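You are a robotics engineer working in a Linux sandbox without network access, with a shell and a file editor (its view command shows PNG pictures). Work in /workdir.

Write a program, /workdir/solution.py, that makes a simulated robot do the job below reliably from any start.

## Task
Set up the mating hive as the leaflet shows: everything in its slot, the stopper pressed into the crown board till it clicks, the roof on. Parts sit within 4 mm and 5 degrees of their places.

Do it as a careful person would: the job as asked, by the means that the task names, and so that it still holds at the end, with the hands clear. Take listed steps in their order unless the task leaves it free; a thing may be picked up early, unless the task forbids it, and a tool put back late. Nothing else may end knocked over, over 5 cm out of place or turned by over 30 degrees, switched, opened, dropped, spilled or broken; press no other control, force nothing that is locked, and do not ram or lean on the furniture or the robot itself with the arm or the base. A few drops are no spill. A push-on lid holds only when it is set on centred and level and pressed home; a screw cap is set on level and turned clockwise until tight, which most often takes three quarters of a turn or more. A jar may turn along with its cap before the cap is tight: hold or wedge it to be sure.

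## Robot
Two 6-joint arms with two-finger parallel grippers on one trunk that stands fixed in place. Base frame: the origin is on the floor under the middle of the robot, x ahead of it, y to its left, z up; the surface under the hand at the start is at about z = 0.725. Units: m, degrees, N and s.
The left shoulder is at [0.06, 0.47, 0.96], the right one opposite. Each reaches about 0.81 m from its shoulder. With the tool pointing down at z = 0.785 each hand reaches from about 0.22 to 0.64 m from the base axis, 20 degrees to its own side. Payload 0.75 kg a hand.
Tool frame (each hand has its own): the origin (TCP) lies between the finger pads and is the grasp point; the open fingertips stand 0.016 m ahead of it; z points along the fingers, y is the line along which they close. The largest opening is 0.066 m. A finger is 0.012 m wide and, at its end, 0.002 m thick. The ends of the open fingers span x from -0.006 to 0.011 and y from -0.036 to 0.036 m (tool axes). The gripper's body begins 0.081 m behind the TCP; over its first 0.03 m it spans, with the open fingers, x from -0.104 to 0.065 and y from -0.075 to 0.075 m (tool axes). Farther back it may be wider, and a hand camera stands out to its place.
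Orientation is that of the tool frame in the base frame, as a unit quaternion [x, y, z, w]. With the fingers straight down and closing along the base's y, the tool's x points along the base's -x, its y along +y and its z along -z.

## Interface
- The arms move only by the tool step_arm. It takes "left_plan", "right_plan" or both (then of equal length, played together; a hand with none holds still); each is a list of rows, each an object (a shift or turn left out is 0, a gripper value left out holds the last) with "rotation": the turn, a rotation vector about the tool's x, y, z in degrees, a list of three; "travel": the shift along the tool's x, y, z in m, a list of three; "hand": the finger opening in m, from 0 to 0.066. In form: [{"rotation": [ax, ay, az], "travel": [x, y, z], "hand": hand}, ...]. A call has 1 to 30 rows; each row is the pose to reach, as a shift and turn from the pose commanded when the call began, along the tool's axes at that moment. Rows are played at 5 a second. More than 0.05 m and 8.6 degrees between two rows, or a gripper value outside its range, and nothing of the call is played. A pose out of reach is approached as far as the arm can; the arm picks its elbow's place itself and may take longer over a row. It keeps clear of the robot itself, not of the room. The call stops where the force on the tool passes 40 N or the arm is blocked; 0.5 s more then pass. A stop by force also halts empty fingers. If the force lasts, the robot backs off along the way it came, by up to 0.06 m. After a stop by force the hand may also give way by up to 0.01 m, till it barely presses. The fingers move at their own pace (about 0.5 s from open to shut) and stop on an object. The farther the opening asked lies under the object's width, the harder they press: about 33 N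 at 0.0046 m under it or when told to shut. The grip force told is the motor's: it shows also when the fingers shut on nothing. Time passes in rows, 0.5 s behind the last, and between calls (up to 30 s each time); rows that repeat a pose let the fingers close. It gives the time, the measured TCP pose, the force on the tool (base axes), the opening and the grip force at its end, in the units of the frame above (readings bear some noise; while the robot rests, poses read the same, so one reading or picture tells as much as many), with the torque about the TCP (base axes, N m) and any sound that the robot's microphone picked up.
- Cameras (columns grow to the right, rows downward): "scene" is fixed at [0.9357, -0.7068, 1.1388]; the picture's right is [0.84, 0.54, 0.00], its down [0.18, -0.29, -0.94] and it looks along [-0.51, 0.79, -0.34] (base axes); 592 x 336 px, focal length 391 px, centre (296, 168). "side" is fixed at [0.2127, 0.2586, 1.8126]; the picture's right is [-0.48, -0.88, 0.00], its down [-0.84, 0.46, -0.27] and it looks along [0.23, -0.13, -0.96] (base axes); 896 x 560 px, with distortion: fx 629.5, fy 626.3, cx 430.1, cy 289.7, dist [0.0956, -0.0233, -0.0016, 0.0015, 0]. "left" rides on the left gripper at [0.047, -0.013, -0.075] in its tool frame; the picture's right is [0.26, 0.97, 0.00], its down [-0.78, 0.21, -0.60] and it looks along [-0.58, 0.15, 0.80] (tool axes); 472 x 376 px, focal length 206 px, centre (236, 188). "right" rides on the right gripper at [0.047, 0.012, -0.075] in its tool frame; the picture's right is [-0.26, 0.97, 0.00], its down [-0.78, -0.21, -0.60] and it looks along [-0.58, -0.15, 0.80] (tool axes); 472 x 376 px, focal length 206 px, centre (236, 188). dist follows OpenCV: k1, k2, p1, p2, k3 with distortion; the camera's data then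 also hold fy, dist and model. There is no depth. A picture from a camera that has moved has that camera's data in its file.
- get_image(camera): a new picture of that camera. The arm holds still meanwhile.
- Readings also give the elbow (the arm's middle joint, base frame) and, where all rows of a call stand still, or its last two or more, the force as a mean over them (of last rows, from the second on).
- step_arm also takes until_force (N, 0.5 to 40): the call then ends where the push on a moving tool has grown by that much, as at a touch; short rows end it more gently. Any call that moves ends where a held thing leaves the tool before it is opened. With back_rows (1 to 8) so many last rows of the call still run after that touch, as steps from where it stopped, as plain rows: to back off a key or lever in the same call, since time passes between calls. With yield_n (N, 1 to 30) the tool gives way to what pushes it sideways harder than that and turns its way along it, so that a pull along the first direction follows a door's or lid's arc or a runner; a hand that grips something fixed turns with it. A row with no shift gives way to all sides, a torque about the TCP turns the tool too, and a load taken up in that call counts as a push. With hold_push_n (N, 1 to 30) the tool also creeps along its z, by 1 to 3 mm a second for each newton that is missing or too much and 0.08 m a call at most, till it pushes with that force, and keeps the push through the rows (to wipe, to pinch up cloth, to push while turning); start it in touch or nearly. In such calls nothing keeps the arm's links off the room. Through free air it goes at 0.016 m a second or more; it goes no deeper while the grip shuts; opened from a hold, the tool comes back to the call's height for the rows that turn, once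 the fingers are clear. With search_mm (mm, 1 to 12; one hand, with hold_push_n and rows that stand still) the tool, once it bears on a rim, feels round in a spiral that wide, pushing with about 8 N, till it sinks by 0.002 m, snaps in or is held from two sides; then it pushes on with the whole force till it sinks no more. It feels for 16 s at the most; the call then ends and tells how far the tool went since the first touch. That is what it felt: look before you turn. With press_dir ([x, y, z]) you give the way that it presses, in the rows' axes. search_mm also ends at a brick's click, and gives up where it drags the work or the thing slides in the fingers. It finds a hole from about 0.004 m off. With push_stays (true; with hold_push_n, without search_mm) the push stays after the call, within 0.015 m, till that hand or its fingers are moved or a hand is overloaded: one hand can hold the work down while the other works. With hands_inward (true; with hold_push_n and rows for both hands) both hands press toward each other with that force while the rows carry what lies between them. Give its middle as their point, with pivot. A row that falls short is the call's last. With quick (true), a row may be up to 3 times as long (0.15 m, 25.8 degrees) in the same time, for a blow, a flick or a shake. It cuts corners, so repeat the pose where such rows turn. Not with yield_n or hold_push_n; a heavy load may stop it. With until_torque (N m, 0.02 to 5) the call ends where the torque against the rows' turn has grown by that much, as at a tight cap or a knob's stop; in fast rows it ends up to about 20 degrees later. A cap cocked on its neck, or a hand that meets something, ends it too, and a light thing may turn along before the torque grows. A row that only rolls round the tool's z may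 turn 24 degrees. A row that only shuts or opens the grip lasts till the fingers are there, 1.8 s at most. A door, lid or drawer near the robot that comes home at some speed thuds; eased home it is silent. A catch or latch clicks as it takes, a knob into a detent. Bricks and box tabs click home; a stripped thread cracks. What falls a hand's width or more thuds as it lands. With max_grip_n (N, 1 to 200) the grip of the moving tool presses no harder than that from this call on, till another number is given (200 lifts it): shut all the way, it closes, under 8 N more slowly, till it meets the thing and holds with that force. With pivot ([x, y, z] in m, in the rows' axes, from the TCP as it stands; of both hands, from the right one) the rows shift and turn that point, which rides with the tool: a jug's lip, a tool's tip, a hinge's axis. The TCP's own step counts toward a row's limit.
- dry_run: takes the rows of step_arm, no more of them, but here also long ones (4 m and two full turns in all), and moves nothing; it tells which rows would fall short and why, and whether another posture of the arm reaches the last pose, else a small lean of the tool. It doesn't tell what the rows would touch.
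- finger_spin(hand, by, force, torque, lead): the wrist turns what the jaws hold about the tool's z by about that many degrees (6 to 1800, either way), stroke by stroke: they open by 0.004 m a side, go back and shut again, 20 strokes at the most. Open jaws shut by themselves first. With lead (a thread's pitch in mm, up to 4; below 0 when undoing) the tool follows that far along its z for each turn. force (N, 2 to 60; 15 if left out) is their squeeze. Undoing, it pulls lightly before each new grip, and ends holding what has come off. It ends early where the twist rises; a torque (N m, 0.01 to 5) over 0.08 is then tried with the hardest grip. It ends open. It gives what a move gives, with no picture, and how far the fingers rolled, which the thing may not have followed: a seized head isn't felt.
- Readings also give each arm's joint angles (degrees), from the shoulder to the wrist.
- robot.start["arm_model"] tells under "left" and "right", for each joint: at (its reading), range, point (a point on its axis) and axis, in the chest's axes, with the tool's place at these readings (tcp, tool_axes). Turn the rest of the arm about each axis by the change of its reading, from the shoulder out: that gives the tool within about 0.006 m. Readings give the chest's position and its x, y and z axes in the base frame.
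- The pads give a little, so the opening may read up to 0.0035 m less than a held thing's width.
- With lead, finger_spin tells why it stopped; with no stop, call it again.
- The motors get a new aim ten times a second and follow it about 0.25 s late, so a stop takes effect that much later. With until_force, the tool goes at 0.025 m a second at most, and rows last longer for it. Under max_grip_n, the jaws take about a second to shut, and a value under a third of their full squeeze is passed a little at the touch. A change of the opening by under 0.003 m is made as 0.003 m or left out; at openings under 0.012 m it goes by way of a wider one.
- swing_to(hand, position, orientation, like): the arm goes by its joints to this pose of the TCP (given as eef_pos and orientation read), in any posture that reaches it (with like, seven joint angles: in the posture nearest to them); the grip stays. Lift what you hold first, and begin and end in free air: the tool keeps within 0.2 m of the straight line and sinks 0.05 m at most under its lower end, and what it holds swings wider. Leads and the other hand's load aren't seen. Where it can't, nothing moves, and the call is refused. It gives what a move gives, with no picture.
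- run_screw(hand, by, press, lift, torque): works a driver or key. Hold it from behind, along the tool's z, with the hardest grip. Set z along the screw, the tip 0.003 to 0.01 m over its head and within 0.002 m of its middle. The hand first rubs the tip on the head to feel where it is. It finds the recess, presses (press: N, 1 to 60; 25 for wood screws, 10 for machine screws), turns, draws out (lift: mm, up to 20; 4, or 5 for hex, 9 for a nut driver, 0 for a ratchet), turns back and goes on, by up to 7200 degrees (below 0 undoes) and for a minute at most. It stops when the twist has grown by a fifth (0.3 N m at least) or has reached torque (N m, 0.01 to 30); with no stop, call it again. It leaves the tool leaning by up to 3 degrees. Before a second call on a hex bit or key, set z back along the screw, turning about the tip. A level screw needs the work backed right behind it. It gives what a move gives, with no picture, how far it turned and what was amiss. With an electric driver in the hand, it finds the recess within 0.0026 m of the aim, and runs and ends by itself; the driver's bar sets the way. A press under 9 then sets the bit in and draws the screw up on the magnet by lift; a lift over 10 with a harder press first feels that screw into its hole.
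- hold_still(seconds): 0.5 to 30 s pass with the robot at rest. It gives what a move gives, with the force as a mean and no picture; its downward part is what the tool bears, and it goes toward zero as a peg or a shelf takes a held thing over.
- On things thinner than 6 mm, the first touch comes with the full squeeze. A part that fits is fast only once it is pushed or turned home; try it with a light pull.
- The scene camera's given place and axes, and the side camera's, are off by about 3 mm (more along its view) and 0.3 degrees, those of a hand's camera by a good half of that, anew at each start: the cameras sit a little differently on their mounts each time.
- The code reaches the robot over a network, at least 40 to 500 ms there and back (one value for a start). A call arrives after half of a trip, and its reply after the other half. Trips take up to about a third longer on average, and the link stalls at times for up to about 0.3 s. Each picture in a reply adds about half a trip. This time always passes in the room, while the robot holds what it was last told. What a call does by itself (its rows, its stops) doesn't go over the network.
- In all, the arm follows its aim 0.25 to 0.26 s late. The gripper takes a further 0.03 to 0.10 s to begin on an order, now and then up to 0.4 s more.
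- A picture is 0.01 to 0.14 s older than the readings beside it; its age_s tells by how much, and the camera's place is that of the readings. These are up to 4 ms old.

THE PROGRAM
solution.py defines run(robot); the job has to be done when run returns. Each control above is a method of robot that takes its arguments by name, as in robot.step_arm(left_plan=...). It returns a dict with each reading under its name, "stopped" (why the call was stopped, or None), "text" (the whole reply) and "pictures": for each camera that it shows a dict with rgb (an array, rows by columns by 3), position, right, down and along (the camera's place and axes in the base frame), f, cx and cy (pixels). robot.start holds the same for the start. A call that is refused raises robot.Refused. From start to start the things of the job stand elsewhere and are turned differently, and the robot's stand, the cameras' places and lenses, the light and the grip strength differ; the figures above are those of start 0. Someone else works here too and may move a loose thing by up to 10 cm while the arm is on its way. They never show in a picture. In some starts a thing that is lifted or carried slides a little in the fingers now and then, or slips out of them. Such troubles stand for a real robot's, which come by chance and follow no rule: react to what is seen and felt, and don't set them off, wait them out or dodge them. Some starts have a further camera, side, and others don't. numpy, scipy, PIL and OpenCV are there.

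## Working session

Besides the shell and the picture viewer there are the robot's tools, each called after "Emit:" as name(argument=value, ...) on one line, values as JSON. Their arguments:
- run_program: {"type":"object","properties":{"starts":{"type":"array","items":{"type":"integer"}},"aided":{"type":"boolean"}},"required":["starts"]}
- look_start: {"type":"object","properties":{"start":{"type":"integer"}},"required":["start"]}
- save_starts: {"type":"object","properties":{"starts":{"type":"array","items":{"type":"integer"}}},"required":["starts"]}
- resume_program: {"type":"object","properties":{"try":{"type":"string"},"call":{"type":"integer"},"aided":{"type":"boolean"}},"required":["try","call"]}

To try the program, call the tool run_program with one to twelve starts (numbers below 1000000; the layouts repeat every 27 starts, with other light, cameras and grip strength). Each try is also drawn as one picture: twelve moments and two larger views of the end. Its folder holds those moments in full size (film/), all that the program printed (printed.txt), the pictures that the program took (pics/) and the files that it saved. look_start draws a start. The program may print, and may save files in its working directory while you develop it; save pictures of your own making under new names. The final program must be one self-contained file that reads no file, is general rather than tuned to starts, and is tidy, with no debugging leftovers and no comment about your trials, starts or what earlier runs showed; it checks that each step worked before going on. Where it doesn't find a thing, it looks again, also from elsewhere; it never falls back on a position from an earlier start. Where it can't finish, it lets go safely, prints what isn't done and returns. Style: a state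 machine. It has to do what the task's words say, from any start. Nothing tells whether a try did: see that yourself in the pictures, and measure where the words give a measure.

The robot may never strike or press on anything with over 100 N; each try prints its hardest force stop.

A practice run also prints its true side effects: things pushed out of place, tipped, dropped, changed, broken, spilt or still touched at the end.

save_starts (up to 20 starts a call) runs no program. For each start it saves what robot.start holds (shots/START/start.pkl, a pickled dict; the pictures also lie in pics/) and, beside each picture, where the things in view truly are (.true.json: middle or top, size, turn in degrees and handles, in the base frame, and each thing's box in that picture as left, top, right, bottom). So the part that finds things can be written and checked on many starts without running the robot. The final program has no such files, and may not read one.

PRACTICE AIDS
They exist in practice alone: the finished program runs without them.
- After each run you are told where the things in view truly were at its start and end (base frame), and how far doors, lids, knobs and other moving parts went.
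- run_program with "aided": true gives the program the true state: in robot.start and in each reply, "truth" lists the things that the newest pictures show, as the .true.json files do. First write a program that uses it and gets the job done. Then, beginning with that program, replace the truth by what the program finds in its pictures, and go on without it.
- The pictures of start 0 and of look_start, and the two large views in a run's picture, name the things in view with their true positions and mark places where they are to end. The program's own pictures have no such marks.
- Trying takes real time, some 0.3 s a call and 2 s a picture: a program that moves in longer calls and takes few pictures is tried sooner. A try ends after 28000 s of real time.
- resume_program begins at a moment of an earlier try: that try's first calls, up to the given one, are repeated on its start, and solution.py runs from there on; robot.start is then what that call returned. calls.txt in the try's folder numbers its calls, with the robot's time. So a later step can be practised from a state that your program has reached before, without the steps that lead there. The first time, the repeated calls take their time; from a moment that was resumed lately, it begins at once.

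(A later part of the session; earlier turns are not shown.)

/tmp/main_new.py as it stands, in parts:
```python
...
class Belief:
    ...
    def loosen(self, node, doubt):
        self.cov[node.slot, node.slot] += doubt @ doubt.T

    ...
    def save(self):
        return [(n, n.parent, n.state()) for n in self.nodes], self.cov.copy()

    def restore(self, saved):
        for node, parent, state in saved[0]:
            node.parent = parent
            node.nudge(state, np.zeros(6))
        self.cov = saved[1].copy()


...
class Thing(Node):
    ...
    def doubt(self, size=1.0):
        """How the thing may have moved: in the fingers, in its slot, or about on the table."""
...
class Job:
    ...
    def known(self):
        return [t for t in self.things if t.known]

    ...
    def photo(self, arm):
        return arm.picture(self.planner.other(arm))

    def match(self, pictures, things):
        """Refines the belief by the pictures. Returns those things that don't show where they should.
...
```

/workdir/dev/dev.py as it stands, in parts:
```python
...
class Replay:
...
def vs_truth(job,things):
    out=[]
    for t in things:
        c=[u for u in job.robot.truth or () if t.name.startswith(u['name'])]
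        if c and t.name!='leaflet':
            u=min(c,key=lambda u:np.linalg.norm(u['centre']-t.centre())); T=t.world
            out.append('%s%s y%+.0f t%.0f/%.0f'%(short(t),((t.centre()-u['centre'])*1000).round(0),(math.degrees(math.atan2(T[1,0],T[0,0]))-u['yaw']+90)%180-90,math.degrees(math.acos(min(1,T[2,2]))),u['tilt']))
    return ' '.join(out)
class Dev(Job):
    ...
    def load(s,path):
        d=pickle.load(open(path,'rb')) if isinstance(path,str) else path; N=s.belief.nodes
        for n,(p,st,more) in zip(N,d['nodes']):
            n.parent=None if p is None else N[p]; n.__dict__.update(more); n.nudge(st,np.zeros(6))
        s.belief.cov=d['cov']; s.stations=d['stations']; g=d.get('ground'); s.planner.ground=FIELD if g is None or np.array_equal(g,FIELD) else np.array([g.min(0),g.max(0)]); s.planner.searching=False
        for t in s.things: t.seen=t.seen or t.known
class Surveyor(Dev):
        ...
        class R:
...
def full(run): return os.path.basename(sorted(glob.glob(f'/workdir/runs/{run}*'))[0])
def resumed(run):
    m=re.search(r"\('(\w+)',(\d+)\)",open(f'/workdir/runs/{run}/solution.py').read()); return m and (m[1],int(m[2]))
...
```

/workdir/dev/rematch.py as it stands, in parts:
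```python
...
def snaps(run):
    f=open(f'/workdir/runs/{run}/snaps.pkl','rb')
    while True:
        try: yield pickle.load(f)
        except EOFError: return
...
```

View /workdir/v/a.png

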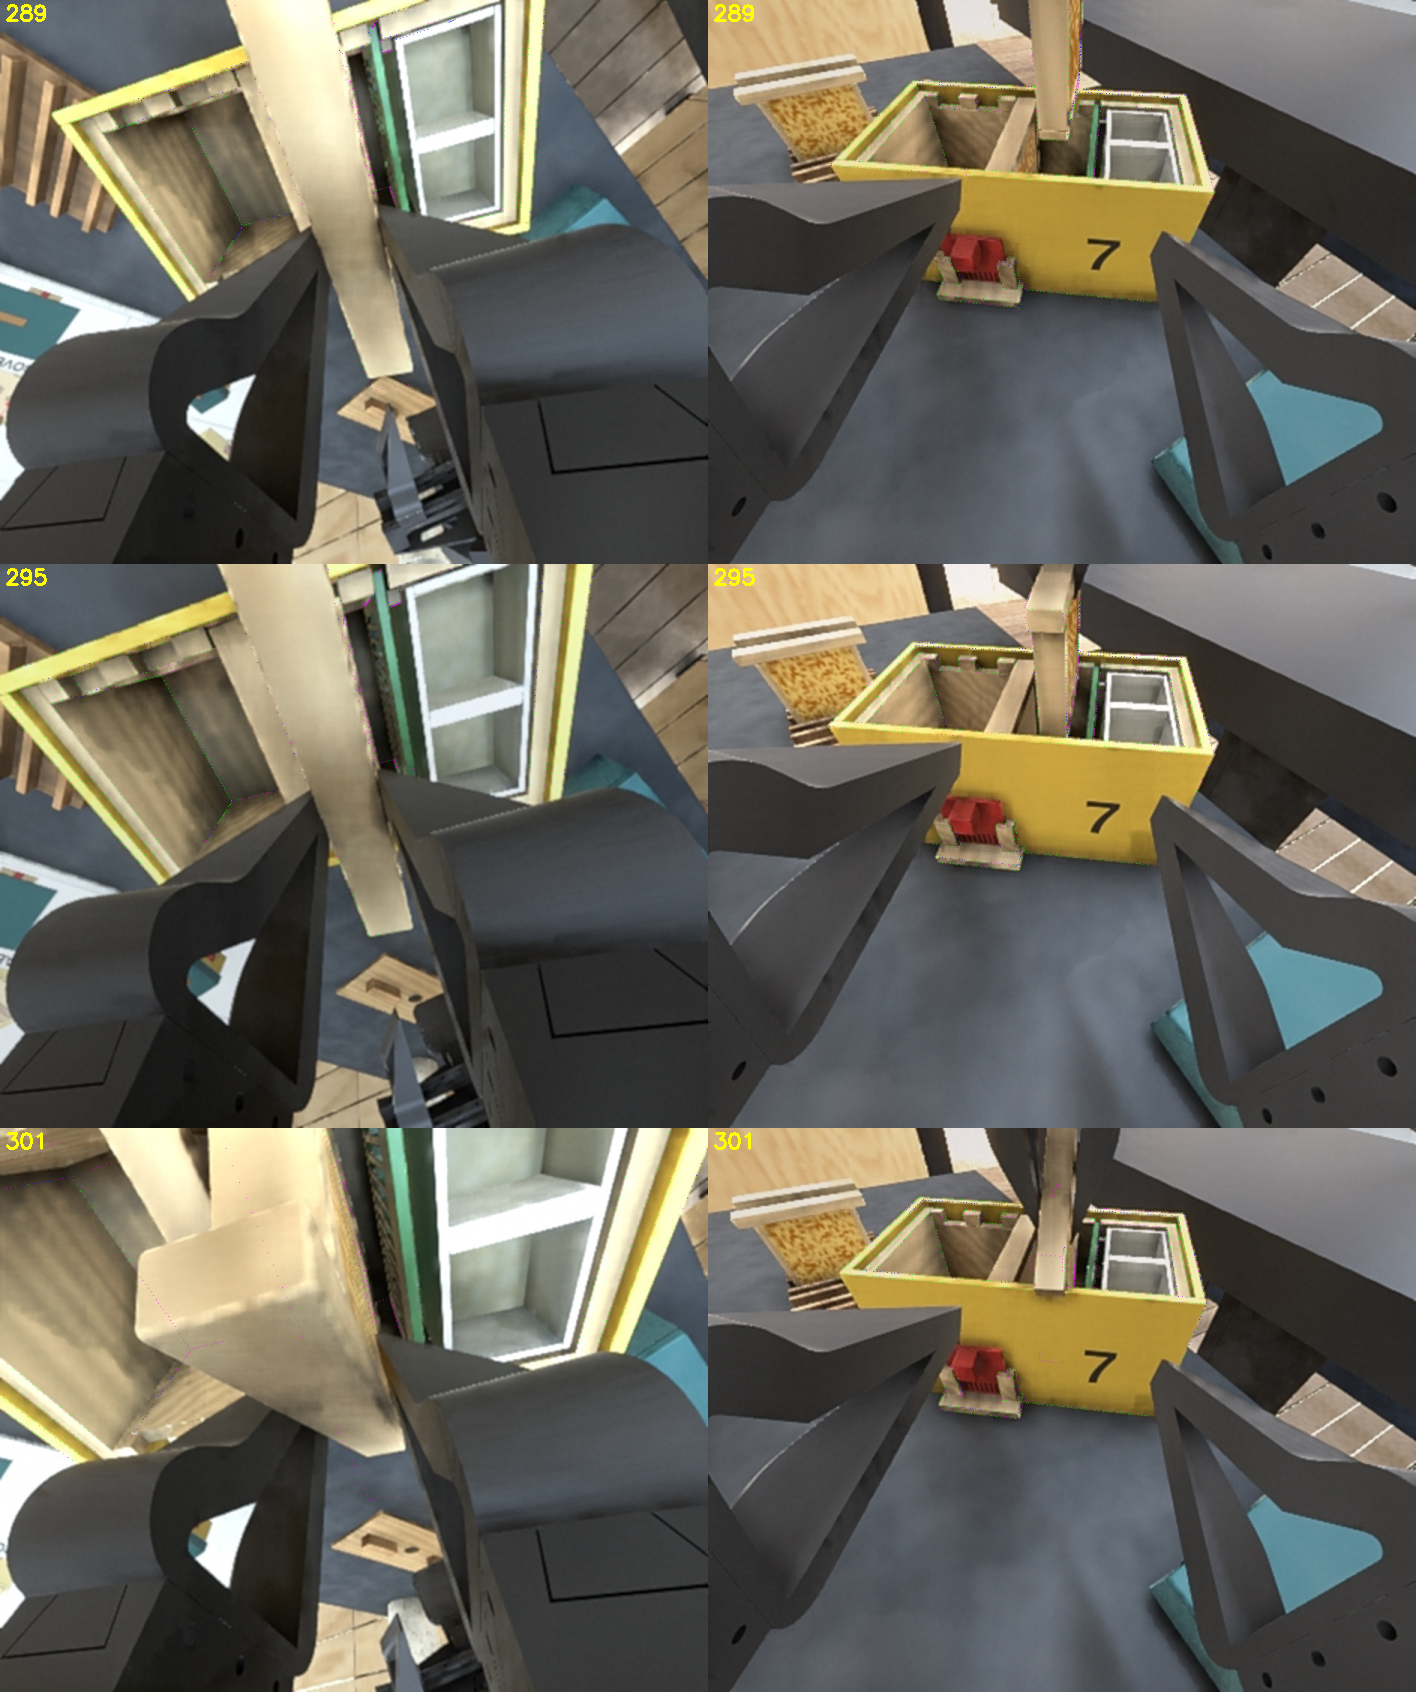

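```bash
cd /workdir/dev; cat rematch.py; python - <<'E'
import cv2,numpy as np,glob
T=[]
for n in (274,283,289):
    im=cv2.imread(glob.glob(f'/workdir/runs/068_start3050/ov/{n:04d}_m*')[0])[:,:944]
    T.append(im[:, 230:700])
cv2.imwrite('/workdir/v/a.png',np.hstack(T))
E
sed -n 75,326p src/c_vision.py
```

```text
# rematch.py RUN n0 n1 [chain]: runs the recorded matches again with the present code
from dev import *
def snaps(run):
    f=open(f'/workdir/runs/{run}/snaps.pkl','rb')
    while True:
        try: yield pickle.load(f)
        except EOFError: return
def rematch(run,n0,n1,chain=False):
    name=full(run); r=Replay(name); R=resumed(name); calls=[x for x in r.L[1:] if not isinstance(x[2],str)]; base=R[1] if R else 0
    os.system('rm -rf /tmp/rp'); os.makedirs('/tmp/rp'); os.chdir('/tmp/rp'); job=Dev(r); job.snap=lambda *a:None; last=None
    for S in snaps(name):
        if not n0<=S['n']<=n1: continue
        N=job.belief.nodes
        if last is None or not chain or [x[0] for x in S['nodes']]!=[x[0] for x in last['nodes']]:
            job.load(S)
            for t in job.things:
                if last and isinstance(t.parent,Arm) and t.grips: job.belief.reset(t,t.at_pads(spread(2, 0.4, 2, 0.8, 3.5, 0.6)))
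        else:
            for k in range(last['n'],S['n']):
                if calls[k-base][0]!='get_image':
                    for a in job.arms: a.sense(calls[k-base][2])
            for t in (job.things[k] for k in S['things']):
                if isinstance(t.parent,Arm): job.belief.loosen(t,t.doubt(0.3))
                if t is job.hive: job.belief.loosen(t,t.doubt(0.2))
        last=S; pics=[]; job.part=None if S['part'] is None else job.things[S['part']]
        for n in S['pics']:
            _,a,rep=calls[n-1-base]; r.n=n; r.truth=rep.get('truth') or r.truth; arm=job.arms[a['camera']=='right']
            arm.call=lambda *x,**k:rep; pics.append(job.photo(arm))
        job.match(pics,[job.things[k] for k in S['things']])
    return job
if __name__=='__main__': rematch(sys.argv[1],int(sys.argv[2]),int(sys.argv[3]),len(sys.argv)>4)
def colour_fit(seen, expected):
    """1 where the hue and saturation seen agree with those expected, falling to 0."""
    c, e = seen[..., 1:], expected[..., 1:]
    strength = (e * e).sum(-1)
    scale = np.clip((c * e).sum(-1) / (strength + 1e-6), 0.55, 1.35)
    off = ((c - scale[..., None] * e) ** 2).sum(-1)
    return 1 / (1 + (off / (0.02 + 0.03 * strength)) ** 2)


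def sample(image, uv):
    uv = uv.astype(np.float32)
    return cv2.remap(image, uv[..., 0], uv[..., 1], cv2.INTER_LINEAR, borderMode=cv2.BORDER_REPLICATE)


def cast(things, o, d):
    """Distance, material and normal of what each ray meets first."""
    far, material, normal = np.full(len(d), np.inf), np.zeros(len(d), int), np.tile([0.0, 0, 1], (len(d), 1))
    for thing in things:
        T = thing.world
        R = T[:3, :3]
        rays, distance, stuff, n = thing.shape.cast((o - T[:3, 3]) @ R, d @ R)
        nearer = distance < far[rays]
        rays = rays[nearer]
        far[rays], material[rays], normal[rays] = distance[nearer], stuff[nearer], n[nearer] @ R.T
    return far, material, normal


class Picture:
    def __init__(self, data, camera):
        self.camera, self.rgb = camera, data["rgb"]
        self.f = np.array([data["f"], data.get("fy", data["f"])])
        self.centre = np.array([data["cx"], data["cy"]]) - 0.5
        self.distortion = data.get("dist")
        self.size = np.array(self.rgb.shape[1::-1])
        self.soft = cv2.GaussianBlur(self.rgb.astype(np.float32), (0, 0), 0.6)
        self.features = features(self.soft)
        self.hidden = np.zeros(self.rgb.shape[:2], np.uint8)

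    def project(self, points):
        local = apply(inv(self.camera.world), points)
        u = local[..., :2] / np.maximum(local[..., 2:], MM)
        if self.distortion is not None:
            k1, k2, p1, p2 = self.distortion[:4]
            x, y = u[..., 0], u[..., 1]
            r2 = np.minimum(x * x + y * y, 2)
            g = 1 + k1 * r2 + k2 * r2 * r2
            u = np.stack([x * g + 2 * p1 * x * y + p2 * (r2 + 2 * x * x), y * g + p1 * (r2 + 2 * y * y) + 2 * p2 * x * y], -1)
        return u * self.f + self.centre

    def cover(self, hulls, margin, mask=None):
        """Marks the pixels behind convex bodies, given by their corners, as hidden."""
        mask = self.hidden if mask is None else mask
        depth = apply(inv(self.camera.world), hulls)[..., 2]
        for corners, ahead in zip(self.project(hulls), depth):
            if ahead.max() > 0.01:
                outline = cv2.convexHull(np.clip(corners, -3e4, 3e4).astype(np.int32))
                cv2.fillConvexPoly(mask, outline, 1)
                cv2.polylines(mask, [outline], True, 1, 2 * margin)

    def shows(self, uv, border=2):
        inside = np.all((uv >= border) & (uv <= self.size - 1 - border), -1)
        at = np.clip(np.rint(uv), 0, self.size - 1).astype(int)
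        return inside & (self.hidden[at[..., 1], at[..., 0]] == 0)


class Outline:
    """The visible edge points of one thing in one picture, with the look of both sides."""

    def __init__(self, picture, thing, scene, most=350):
        self.picture, self.thing = picture, thing
        T, eye = thing.world, picture.camera.world[:3, 3]
        points, ways = apply(T, thing.shape.points), thing.shape.ways @ T[:3, :3].T
        uv = picture.project(points)
        i = np.flatnonzero(picture.shows(uv) & ((points - eye) @ picture.camera.world[:3, 2] > 0.02))
        ray = unit(points[i] - eye)
        seen = cast(scene, eye, ray)[0] > np.linalg.norm(points[i] - eye, axis=1) - 0.4 * MM
        i, ray = i[seen], ray[seen]
        along = picture.project(points[i] + ways[i] * MM) - uv[i]
        normal = unit(along[:, ::-1] * [-1, 1])
        across = unit(np.cross(ray, ways[i]))
        across *= np.sign(((picture.project(points[i] + across * MM) - uv[i]) * normal).sum(1))[:, None]
        beside = unit(ray + across * np.array([0.25, -0.25, 2, -2])[:, None, None] / picture.f[0])
        far, material, facing = (x.reshape(4, len(i), *x.shape[1:]) for x in cast(scene, eye, beside.reshape(-1, 3)))
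        up = np.clip(facing[..., 2:], 0, 1)
        looks = LOOKS[material, 0] * up + LOOKS[material, 1] * (1 - up)
        contrast = np.linalg.norm(looks[0] - looks[1], axis=1)
        crease = (np.abs((facing[0] * facing[1]).sum(1)) < 0.5) | (np.ptp(np.minimum(far[:2], 9), axis=0) > 0.015)
        crowded = (np.linalg.norm(looks[:2] - looks[2:], axis=2) > 0.12) | ((facing[:2] * facing[2:]).sum(2) < 0.5)
        length = np.minimum(np.linalg.norm(along, axis=1) * Shape.STEP / MM / 3, 1)
        weight = np.where(contrast > 0.12, np.minimum(contrast / 0.5, 1), 0.25 * crease) * length * 0.35 ** crowded.sum(0)
        change = looks[0] - looks[1] + looks[2] - looks[3]
        k = np.flatnonzero(weight > 0.04)
        stride = max(1, len(k) / most)
        k = k[(np.arange(int(len(k) / stride)) * stride).astype(int)]
        self.points, self.normal, self.weight = thing.shape.points[i[k]], normal[k], weight[k] * stride
        self.looks, self.doubt = looks[2:, k], HUE_DOUBT[material[2:, k]]
        self.sorts = np.c_[np.ones(len(k)), np.abs(thing.shape.ways[i[k]]) < 0.5]
        self.change, self.signed = unit(change[k]), np.linalg.norm(change[k], axis=1) > 0.24

    def profile(self, reach, pitch):
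        """How much each place along each point's normal looks like that edge, and where it is."""
        uv = self.picture.project(apply(self.thing.world, self.points))
        gap, count = int(round(1 / pitch)), int(math.ceil(reach / pitch))
        t = np.arange(-count - 2 * gap, count + 2 * gap + 1) * pitch
        at = uv[:, None] + t[:, None] * self.normal[:, None]
        seen, light = sample(self.picture.features, at), sample(self.picture.soft, at)
        glare = np.clip((light[..., 0] - 238) / 15, 0, 0.85)

        def aside(values, pixels):
            return values[:, (2 + pixels) * gap:values.shape[1] - (2 - pixels) * gap]

        change = aside(seen, 1) - aside(seen, -1)
        size = np.linalg.norm(change, axis=-1)
        agree = (change * self.change[:, None]).sum(-1) / (size + 1e-6)
        score = np.where(self.signed[:, None], np.clip(agree, 0, 1), 0.8) * size ** 2 / (size ** 2 + 0.006)
        for pixels, look, doubt in zip((2, -2), self.looks, self.doubt[..., None]):
            doubt = np.maximum(doubt, aside(glare, pixels) * (look[:, :1] > GLARING))
            score *= doubt + (1 - doubt) * colour_fit(aside(seen, pixels), look[:, None])
        slope = np.linalg.norm(aside(light, 1) - aside(light, -1), axis=-1)
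        before, here, after = slope[:, :-2], slope[:, 1:-1], slope[:, 2:]
        peak = np.pad((here >= before) & (here > after), ((0, 0), (1, 1)))
        fine = np.clip(0.5 * (before - after) / np.minimum(before - 2 * here + after, -1e-6), -0.5, 0.5)
        shown = self.picture.shows(at, 1)
        return score * peak * aside(shown, 2) * aside(shown, -2), aside(t[None], 0) + np.pad(fine, ((0, 0), (1, 1))) * pitch

    def jacobian(self):
        """Pixels along the normals for a step of the thing."""
        nearby = self.picture.project(apply(self.thing.world, self.points + np.eye(4, 3)[:, None] * 1e-4))
        slope = ((nearby[:3] - nearby[3]) * self.normal).sum(2).T * 1e4
        return np.c_[slope, np.cross(self.points, slope)]


class Fit:
    """Moves the nodes, within their uncertainty, till the things' edges fall on those seen."""
    TRUST = 0.25
    SHAKE = spread(0.15, 0.15, 0.25, 0.05, 0.05, 0.05)

    def __init__(self, belief, pictures, things, scene, tries=3, reach=60):
        self.belief, self.things, self.scene, self.reach = belief, things, scene, reach
        self.pairs = [(p, t) for p in pictures for t in things]
        self.start = [(node, node.state()) for node in belief.nodes]
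        self.rng = np.random.default_rng(0)
        self.whiten()
        self.z, self.cov = np.zeros(self.root.shape[1]), np.eye(self.root.shape[1])
        self.draw()
        results = []
        for z in self.guesses(tries):
            self.set(z)
            self.refine(3.5, 2.2, 1.5)
            self.refine(1.3, 1.0)
            results.append((self.judge(), self.z))
        self.set(max(results, key=lambda r: r[0])[1])
        self.refine(1.0, 0.8)
        self.merit = self.judge()

    def whiten(self):
        """Finds the few independent unit normal quantities that show in the pictures."""
        M = np.array([self.belief.relative(t, p.camera) for p, t in self.pairs])
        scaled = (M * np.array([1, 1, 1, 0.1, 0.1, 0.1])[:, None]).reshape(-1, M.shape[2])
        size, way = np.linalg.eigh(scaled @ self.belief.cov @ scaled.T)
        keep = size > 1e-10
        self.root = self.belief.cov @ scaled.T @ (way[:, keep] / np.sqrt(size[keep]))
        self.steps = dict(zip(self.pairs, M @ self.root))

    def set(self, z):
        self.z, x = z, self.root @ z
        for node, state in self.start:
            node.nudge(state, x[node.slot])

    def draw(self):
        self.lines = [o for o in (Outline(p, t, self.scene) for p, t in self.pairs) if len(o.points) > 2]
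        if self.lines:
            self.J = np.vstack([o.jacobian() @ self.steps[o.picture, o.thing] for o in self.lines])
            self.weight = np.concatenate([o.weight for o in self.lines])
            ends = np.cumsum([0] + [len(o.points) for o in self.lines])
            self.rows = [slice(a, b) for a, b in zip(ends, ends[1:])]

    def profiles(self, reach, pitch=1.0):
        return (np.vstack(x) for x in zip(*(o.profile(reach, pitch) for o in self.lines)))

    def guesses(self, tries, draws=500):
        """Distinct starting points, from random sets of likely edge matches."""
        if not self.lines:
            return [self.z]
        wander = np.linalg.norm(self.J, axis=1)
        reach = int(np.clip(2.5 * np.percentile(wander, 85) + 2, 4, self.reach))
        score, at = self.profiles(reach)
        odds = (score ** 2 * self.weight[:, None] * np.exp(-0.5 * (at / (1.5 * wander[:, None] + 1)) ** 2)).ravel()
        if odds.sum() <= 0:
            return [self.z]
        Z = [self.z[None]]
        for k in (2, 3, 4, 6):
            pick = self.rng.choice(len(odds), (draws, k), p=odds / odds.sum())
            A = self.J[pick // score.shape[1]]
            Z.append((A * np.linalg.solve(A @ A.transpose(0, 2, 1) + 0.7 * np.eye(k), at.ravel()[pick][..., None])).sum(1))
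        Z = np.vstack(Z)
        some = self.rng.permutation(len(score))[:300]
        J, weight = self.J[some], self.weight[some] * len(score) / len(some)
        score, at, rows = score[some].astype(np.float32), at[some], np.arange(len(some))
        apart = np.subtract.outer(*[np.arange(score.shape[1], dtype=np.float32)] * 2)
        for width in (2.5, 1.8, 1.2):
            near = score[:, None, :] * np.exp(-0.5 * (apart / width) ** 2)
            where = np.clip(np.rint(Z @ J.T) + reach, 0, 2 * reach).astype(int)
            value = near.max(2)[rows, where] * weight
            best = np.argsort(0.5 * (Z * Z).sum(1) - self.TRUST * value.sum(1))[:60]
            goal = at[rows, near.argmax(2)[rows, where[best]]]
            WJ = value[best][:, :, None] * J * self.TRUST / width
            Z = np.linalg.solve(WJ.transpose(0, 2, 1) @ J + np.eye(J.shape[1]), (WJ * goal[:, :, None]).sum(1)[..., None])[..., 0]
        out = []
        for z in Z:
            if len(out) < tries and all(np.average((J @ (z - y)) ** 2, weights=weight) > 4 for y in out):
                out.append(z)
        return out

    def matches(self, width):
        score, at = self.profiles(2.5 * width + 1, 0.5 if width < 2 else 1.0)
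        near = score * np.exp(-0.5 * (at / width) ** 2)
        rows, k = np.arange(len(near)), near.argmax(1)
        return near[rows, k] * self.weight, at[rows, k]

    def refine(self, *widths):
        self.draw()
        for width in widths if self.lines else ():
            value, goal = self.matches(width)
            self.stiffness = value * self.TRUST / (0.5 * width) ** 2
            WJ = self.J * self.stiffness[:, None]
            self.set(self.z + np.linalg.solve(WJ.T @ self.J + np.eye(len(self.z)), WJ.T @ goal - self.z))

    def judge(self):
        """Sets for each thing the edge length that should show, and the share of it that does: of all its edges,
        and the least among those across any one of its axes, which alone tell of a shift along it."""
        (due, found), self.convincing = ({t: np.zeros(4) for t in self.things} for _ in range(2)), []
        if self.lines:
            value = self.matches(1.0)[0]
            for line, rows in zip(self.lines, self.rows):
                found[line.thing] += value[rows] @ line.sorts
                due[line.thing] += line.weight @ line.sorts
                if value[rows].sum() > 5 + 0.1 * line.weight.sum():
                    self.convincing.append((line, rows))
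        self.due, self.share = {t: due[t][0] for t in due}, {t: found[t][0] / (due[t][0] + 1) for t in due}
        self.crosswise = {t: ((found[t] + 3) / (due[t] + 3)).min() for t in due}
        return self.TRUST * sum(found[t][0] - 0.3 * due[t][0] for t in due) - 0.5 * self.z @ self.z

    def keep(self):
        """Narrows the belief by what was clearly seen, allowing for small errors of shape and lens."""
        gain = np.eye(len(self.z))
        for line, rows in self.convincing:
            J, steps = line.jacobian(), self.steps[line.picture, line.thing]
            told = (J * self.stiffness[rows, None]).T @ J
            shake = adjoint(inv(line.thing.world) @ line.picture.camera.world) @ self.SHAKE
            gain += steps.T @ np.linalg.solve(np.eye(6) + told @ shake @ shake.T, told) @ steps
        self.belief.cov = self.belief.cov - self.root @ (np.eye(len(gain)) - np.linalg.inv(gain)) @ self.root.T
```

View /workdir/v/a.png

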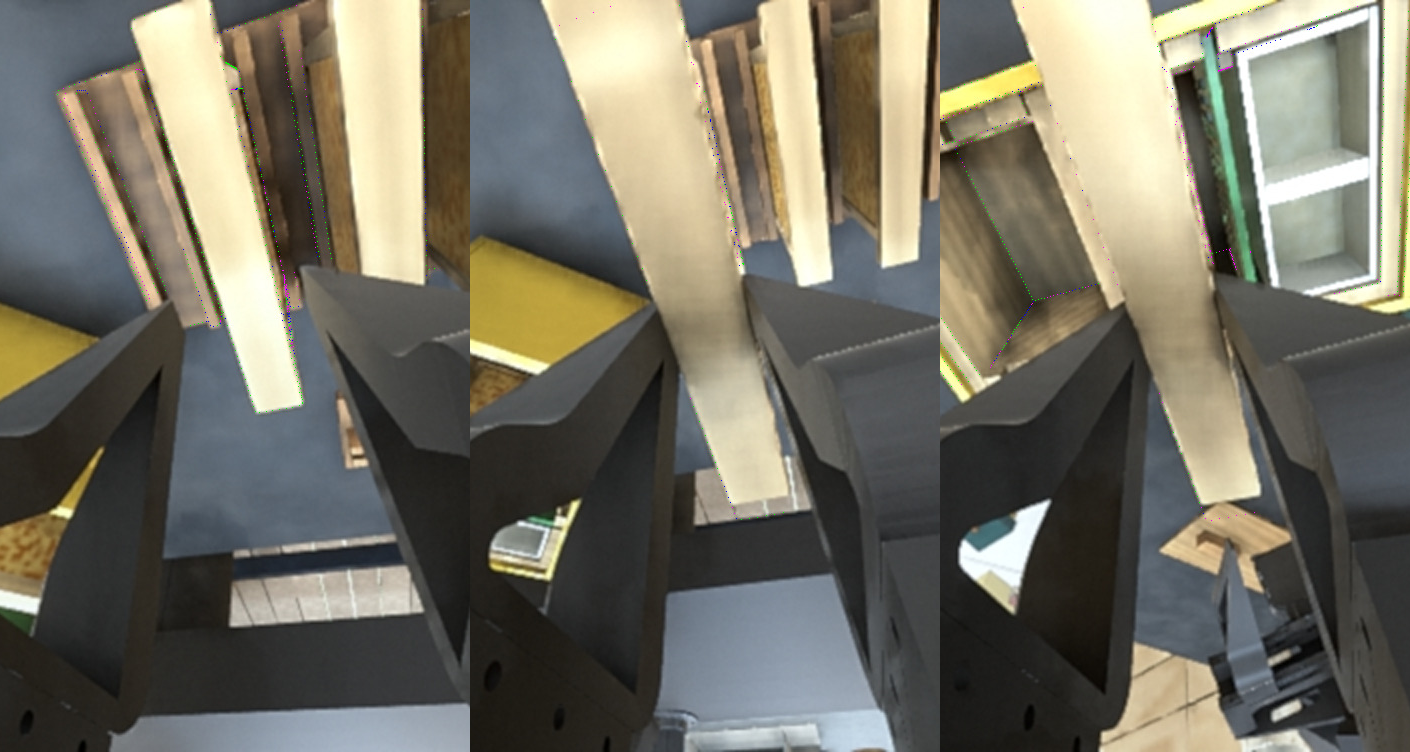

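```bash
cd /workdir/dev; cat > sw.py <<'E'
from rematch import *
def test(run,n0,n1,limit=0.36,verbose=True):
    name=full(run); r=Replay(name); R=resumed(name); calls=[x for x in r.L[1:] if not isinstance(x[2],str)]; base=R[1] if R else 0
    job=Dev(r); job.snap=lambda *a:None
    for S in snaps(name):
        if not n0<=S['n']<=n1: continue
        job.load(S); things=[job.things[k] for k in S['things']]
        held=[t for t in things if isinstance(t.parent,Arm) and t is not job.hive]
        if not held: continue
        t=held[0]; pics=[]
        for n in S['pics']:
            _,a,rep=calls[n-1-base]; r.n=n; r.truth=rep.get('truth') or r.truth; arm=job.arms[a['camera']=='right']
            arm.call=lambda *x,**k:rep; pics.append(job.photo(arm))
        job.depth=1; lost=Job.match(job,pics,things); sh=0 if t in lost else job.fit.share[t]
        if sh>limit: continue
        pads=inv(t.T)@PAD; before=job.belief.save(); out=[]; t0=time.process_time()
        for a in (0,*range(-66,67,12)):
            t.T=t.T@pads@ry(a)@inv(pads); job.belief.loosen(t,t.doubt(2))
            f=Fit(job.belief,pics,[t],job.known(),tries=2); out.append((f.merit,a,f.share[t],f.due[t],vs_truth(job,[t]))); job.belief.restore(before)
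        b=max(out[1:])
        print(name,S['n'],len(pics),'%.2f'%sh,'| now %.1f %.2f/%.0f %s'%(out[0][0],*out[0][2:]),'| best %+.1f a%d %.2f/%.0f %s'%(b[0]-out[0][0],*b[1:]),'%.0fs'%(time.process_time()-t0),flush=True)
if __name__=='__main__': test(sys.argv[1],int(sys.argv[2]),int(sys.argv[3]))
E
python sw.py 068_start3050 283 345; python sw.py 068_start3050 408 505; wc -l /tmp/o_old /tmp/o_new
```

```text
068_start3050 289 2 0.35 | now 1.3 0.35/116 fr2[8. 2. 1.] y+1 t1/1 | best -0.8 a-6 0.35/115 fr2[8. 3. 1.] y+1 t1/1 1s
068_start3050 295 2 0.32 | now -0.9 0.28/182 fr2[ 5. -1.  0.] y-1 t5/5 | best -0.6 a6 0.28/180 fr2[ 5. -1.  0.] y-1 t5/5 1s
068_start3050 301 2 0.00 | now -8.2 0.06/130 fr2[ 18.  14. -22.] y-1 t0/33 | best +3.0 a-66 0.07/85 fr2[38. 42.  4.] y-1 t66/33 1s
068_start3050 304 1 0.14 | now -4.6 0.14/113 fr2[ 13.  11. -27.] y-1 t2/33 | best +3.2 a-66 0.14/33 fr2[37. 43. -3.] y-1 t65/33 1s
068_start3050 308 2 0.14 | now -11.0 0.15/291 fr2[ 11.   8. -26.] y-1 t2/32 | best -0.7 a-18 0.13/248 fr2[ 20.  19. -24.] y-1 t22/32 2s
068_start3050 325 2 0.14 | now -8.7 0.12/190 fr2[ 13.  11. -34.] y-0 t1/43 | best +4.0 a42 0.20/183 fr2[ -5. -12. -16.] y+0 t42/43 2s
068_start3050 331 2 0.00 | now -9.4 0.12/185 fr2[ 14.  11. -34.] y+1 t3/44 | best +4.1 a42 0.19/183 fr2[ -5. -13. -17.] y+1 t44/44 2s
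068_start3050 334 1 0.00 | now -3.5 0.12/62 fr2[ 14.  16. -38.] y-0 t5/44 | best +2.0 a-66 0.18/47 fr2[ 39.  47. -17.] y-1 t66/44 1s
068_start3050 336 1 0.00 | now -4.9 0.06/81 fr2[ 13.  14. -35.] y+0 t1/44 | best +3.9 a-66 0.24/55 fr2[ 40.  48. -18.] y-1 t66/44 1s
068_start3050 337 1 0.31 | now -1.5 0.19/59 fr2[ 15.  17. -43.] y+0 t8/44 | best +3.2 a-6 0.38/98 fr2[ 16.  18. -45.] y+0 t12/44 1s
068_start3050 340 2 0.20 | now -8.7 0.21/372 fr2[ 15.  15. -46.] y+1 t11/53 | best -1.4 a6 0.20/371 fr2[ 15.  16. -46.] y+1 t9/53 2s
068_start3050 343 1 0.32 | now 0.8 0.33/92 fr2[ 15.  16. -48.] y+1 t12/53 | best -0.0 a6 0.34/92 fr2[ 12.  12. -48.] y+1 t6/53 1s
068_start3050 408 2 0.00 | now -5.6 0.17/158 fr2[  6.   1. -38.] y+1 t4/52 | best +1.2 a-54 0.11/81 fr2[-45.  -2.  20.] y-1 t55/0 1s
068_start3050 411 1 0.13 | now -1.4 0.13/34 fr2[  2.  -3. -42.] y+1 t3/52 | best +1.2 a18 0.32/82 fr2[ 10.   6. -37.] y+1 t13/52 1s
068_start3050 415 2 0.00 | now -17.2 0.11/327 fr2[ 19.  17. -54.] y-0 t19/55 | best +18.6 a54 0.57/211 fr2[ 5. -0. -0.] y+0 t55/55 2s
068_start3050 418 1 0.17 | now -1.0 0.17/31 fr2[  6.   3. -41.] y+1 t1/55 | best +2.6 a18 0.39/80 fr2[ -4.  -8. -37.] y+1 t17/55 1s
068_start3050 424 2 0.22 | now -4.0 0.24/230 fr2[ -5.  -9. -23.] y-0 t0/56 | best -0.6 a-6 0.24/229 fr2[ -5.  -9. -23.] y-0 t0/56 2s
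068_start3050 428 2 0.16 | now -7.7 0.19/281 fr2[-5. -9. -9.] y-0 t10/56 | best -0.1 a42 0.19/203 fr2[-2. -9. 18.] y+1 t56/56 2s
068_start3050 431 2 0.17 | now -7.5 0.18/238 fr2[ -6. -10. -11.] y-1 t0/47 | best +1.7 a54 0.21/190 fr2[ -6. -12.  16.] y+1 t47/47 2s
068_start3050 441 2 0.32 | now 0.7 0.32/174 fr2[ -1.  -6. -16.] y-1 t5/33 | best -0.2 a6 0.32/176 fr2[ -1.  -6. -16.] y-1 t4/33 2s
068_start3050 447 2 0.35 | now 1.5 0.34/159 fr2[ -4.  -9. -22.] y-1 t2/33 | best -0.8 a6 0.33/159 fr2[ -4.  -9. -22.] y-1 t2/33 1s
068_start3050 453 2 0.30 | now 0.6 0.32/133 fr2[ -3.  -8. -31.] y-1 t1/33 | best -0.5 a-6 0.33/141 fr2[ -3.  -8. -32.] y-1 t1/33 1s
068_start3050 459 2 0.20 | now 1.4 0.35/156 fr2[ -3. -10. -33.] y-1 t3/32 | best -1.5 a-6 0.32/146 fr2[ -5. -11. -32.] y-1 t1/32 1s
068_start3050 467 1 0.00 | now -3.0 0.10/61 fr2[ -3. -10. -34.] y-1 t1/30 | best +2.6 a-42 0.22/22 fr2[ 12.   8. -51.] y-3 t40/30 1s
068_start3050 469 1 0.15 | now -1.4 0.23/75 fr2[ -4.  -9. -36.] y-1 t3/30 | best +0.9 a-42 0.21/22 fr2[ 11.   9. -51.] y-3 t41/30 1s
068_start3050 475 2 0.15 | now -8.3 0.46/236 fr2[ -5. -12.  -2.] y-0 t34/33 | best -1.2 a54 0.13/168 fr2[-1. -8. 17.] y+3 t79/33 2s
068_start3050 480 2 0.31 | now 2.6 0.40/222 fr2[ 7.  0. -7.] y+0 t3/5 | best +0.2 a6 0.57/211 fr2[8. 1. 1.] y+0 t5/5 2s
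068_start3050 483 2 0.32 | now 2.3 0.38/219 fr2[ 6.  0. -7.] y+0 t1/2 | best -0.8 a-6 0.38/218 fr2[ 6.  0. -7.] y-0 t1/2 2s
068_start3050 492 1 0.17 | now -1.4 0.24/58 fr2[  7.  -0. -11.] y+1 t2/1 | best -0.6 a-42 0.19/73 fr2[ 16.  11. -26.] y+0 t41/1 1s
068_start3050 496 2 0.15 | now -3.2 0.21/86 fr2[ 5. -1. -8.] y+1 t10/10 | best +1.2 a42 0.18/39 fr2[ 7. -4. 10.] y+1 t40/10 1s
068_start3050 500 2 0.16 | now -4.2 0.19/103 fr2[ 5. -0. -6.] y+1 t9/10 | best +0.7 a6 0.20/96 fr2[ 6. -0. -4.] y+1 t10/10 1s
  25 /tmp/o_old
  25 /tmp/o_new
  50 total
```

```bash
cd /workdir/dev; sed -i 's/t.doubt(2))$/t.doubt(6 if a else 2))/; s/tries=2); out/tries=4); out/' sw.py; python sw.py 068_start3050 296 345 | cut -c15-; python sw.py 068_start3050 408 505 | cut -c15-
```

```text
301 2 0.00 | now -8.2 0.06/130 fr2[ 18.  14. -22.] y-1 t0/33 | best +4.6 a-42 0.24/123 fr2[ 26.  27. -19.] y-1 t30/33 1s
304 1 0.14 | now -4.6 0.14/113 fr2[ 13.  11. -27.] y-1 t2/33 | best +3.3 a-66 0.15/32 fr2[37. 43. -2.] y-1 t66/33 1s
308 2 0.14 | now -11.0 0.15/291 fr2[ 11.   8. -26.] y-1 t2/32 | best +26.1 a30 0.60/255 fr2[ 4. -0.  0.] y+0 t32/32 3s
325 2 0.14 | now -8.7 0.12/190 fr2[ 13.  11. -34.] y-0 t1/43 | best +14.5 a54 0.50/211 fr2[ 5. -0.  0.] y-0 t43/43 4s
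331 2 0.00 | now -9.4 0.12/185 fr2[ 14.  11. -34.] y+1 t3/44 | best +6.0 a-42 0.27/174 fr2[ 26.  26. -28.] y-0 t44/44 4s
334 1 0.00 | now -3.5 0.12/62 fr2[ 14.  16. -38.] y-0 t5/44 | best +1.9 a-66 0.18/50 fr2[ 39.  46. -18.] y-1 t65/44 1s
336 1 0.00 | now -4.9 0.06/81 fr2[ 13.  14. -35.] y+0 t1/44 | best +7.1 a-6 0.40/98 fr2[ 15.  18. -41.] y-0 t7/44 1s
337 1 0.31 | now -1.5 0.19/59 fr2[ 15.  17. -43.] y+0 t8/44 | best +3.9 a18 0.40/103 fr2[  5.   4. -41.] y+0 t11/44 1s
340 2 0.20 | now -8.7 0.21/372 fr2[ 15.  15. -46.] y+1 t11/53 | best +14.2 a54 0.59/214 fr2[ 5.  0. -0.] y+1 t53/53 4s
343 1 0.32 | now 0.8 0.33/92 fr2[ 15.  16. -48.] y+1 t12/53 | best +0.1 a6 0.33/95 fr2[ 12.  12. -48.] y+1 t6/53 1s
408 2 0.00 | now -5.6 0.17/158 fr2[  6.   1. -38.] y+1 t4/52 | best +5.6 a66 0.43/195 fr2[6. 0. 0.] y+1 t52/52 3s
411 1 0.13 | now -1.4 0.13/34 fr2[  2.  -3. -42.] y+1 t3/52 | best +1.4 a18 0.31/84 fr2[ 10.   6. -37.] y+1 t12/52 1s
415 2 0.00 | now -12.7 0.16/245 fr2[ 19.  17. -39.] y+0 t21/55 | best +18.7 a66 0.57/210 fr2[ 5. -1. -0.] y-0 t55/55 4s
418 1 0.17 | now -1.0 0.17/31 fr2[  6.   3. -41.] y+1 t1/55 | best +2.8 a18 0.39/80 fr2[ -4.  -8. -37.] y+1 t17/55 1s
424 2 0.22 | now -4.0 0.24/230 fr2[ -5.  -9. -23.] y-0 t0/56 | best +12.0 a54 0.52/281 fr2[ 6.  0. -0.] y-0 t56/56 3s
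428 2 0.16 | now -7.7 0.19/281 fr2[-5. -9. -9.] y-0 t10/56 | best +21.9 a54 0.58/306 fr2[ 5.  0. -0.] y-0 t56/56 3s
431 2 0.17 | now -7.5 0.18/238 fr2[ -6. -10. -11.] y-1 t0/47 | best +21.5 a42 0.61/303 fr2[ 2. -0. -1.] y-0 t47/47 3s
441 2 0.32 | now 0.7 0.32/174 fr2[ -1.  -6. -16.] y-1 t5/33 | best +5.0 a30 0.57/181 fr2[ 5. -1. -0.] y+0 t33/33 3s
447 2 0.35 | now 1.5 0.34/159 fr2[ -4.  -9. -22.] y-1 t2/33 | best +0.2 a6 0.36/158 fr2[ -6. -11. -21.] y-0 t15/33 2s
453 2 0.30 | now 0.6 0.32/133 fr2[ -3.  -8. -31.] y-1 t1/33 | best +1.3 a30 0.44/99 fr2[ -4. -10. -16.] y-0 t33/33 3s
459 2 0.20 | now 1.4 0.35/156 fr2[ -3. -10. -33.] y-1 t3/32 | best +3.7 a30 0.60/94 fr2[ -5. -12. -20.] y-1 t32/32 2s
467 1 0.00 | now -3.0 0.10/61 fr2[ -3. -10. -34.] y-1 t1/30 | best +2.4 a-30 0.21/25 fr2[  9.   4. -46.] y-3 t28/30 1s
469 1 0.15 | now -1.4 0.23/75 fr2[ -4.  -9. -36.] y-1 t3/30 | best +0.5 a6 0.27/104 fr2[ -4.  -9. -34.] y-1 t1/30 1s
475 2 0.15 | now -8.3 0.46/236 fr2[ -5. -12.  -2.] y-0 t34/33 | best +11.4 a6 0.50/263 fr2[-1. -6. -2.] y-1 t34/33 3s
480 2 0.31 | now 2.6 0.40/222 fr2[ 7.  0. -7.] y+0 t3/5 | best +10.3 a-6 0.59/206 fr2[8. 2. 1.] y+0 t5/5 3s
483 2 0.32 | now 2.3 0.38/219 fr2[ 6.  0. -7.] y+0 t1/2 | best +10.2 a-6 0.58/198 fr2[7. 1. 2.] y+0 t1/2 3s
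492 1 0.17 | now -1.4 0.24/58 fr2[  7.  -0. -11.] y+1 t2/1 | best -0.2 a6 0.20/58 fr2[ 5. -2. -8.] y+1 t5/1 1s
496 2 0.15 | now -3.2 0.21/86 fr2[ 5. -1. -8.] y+1 t10/10 | best +1.3 a42 0.21/39 fr2[ 6. -5.  9.] y+1 t39/10 2s
500 2 0.16 | now -4.2 0.19/103 fr2[ 5. -0. -6.] y+1 t9/10 | best +0.8 a6 0.20/97 fr2[ 4. -2. -6.] y+0 t10/10 2s
```

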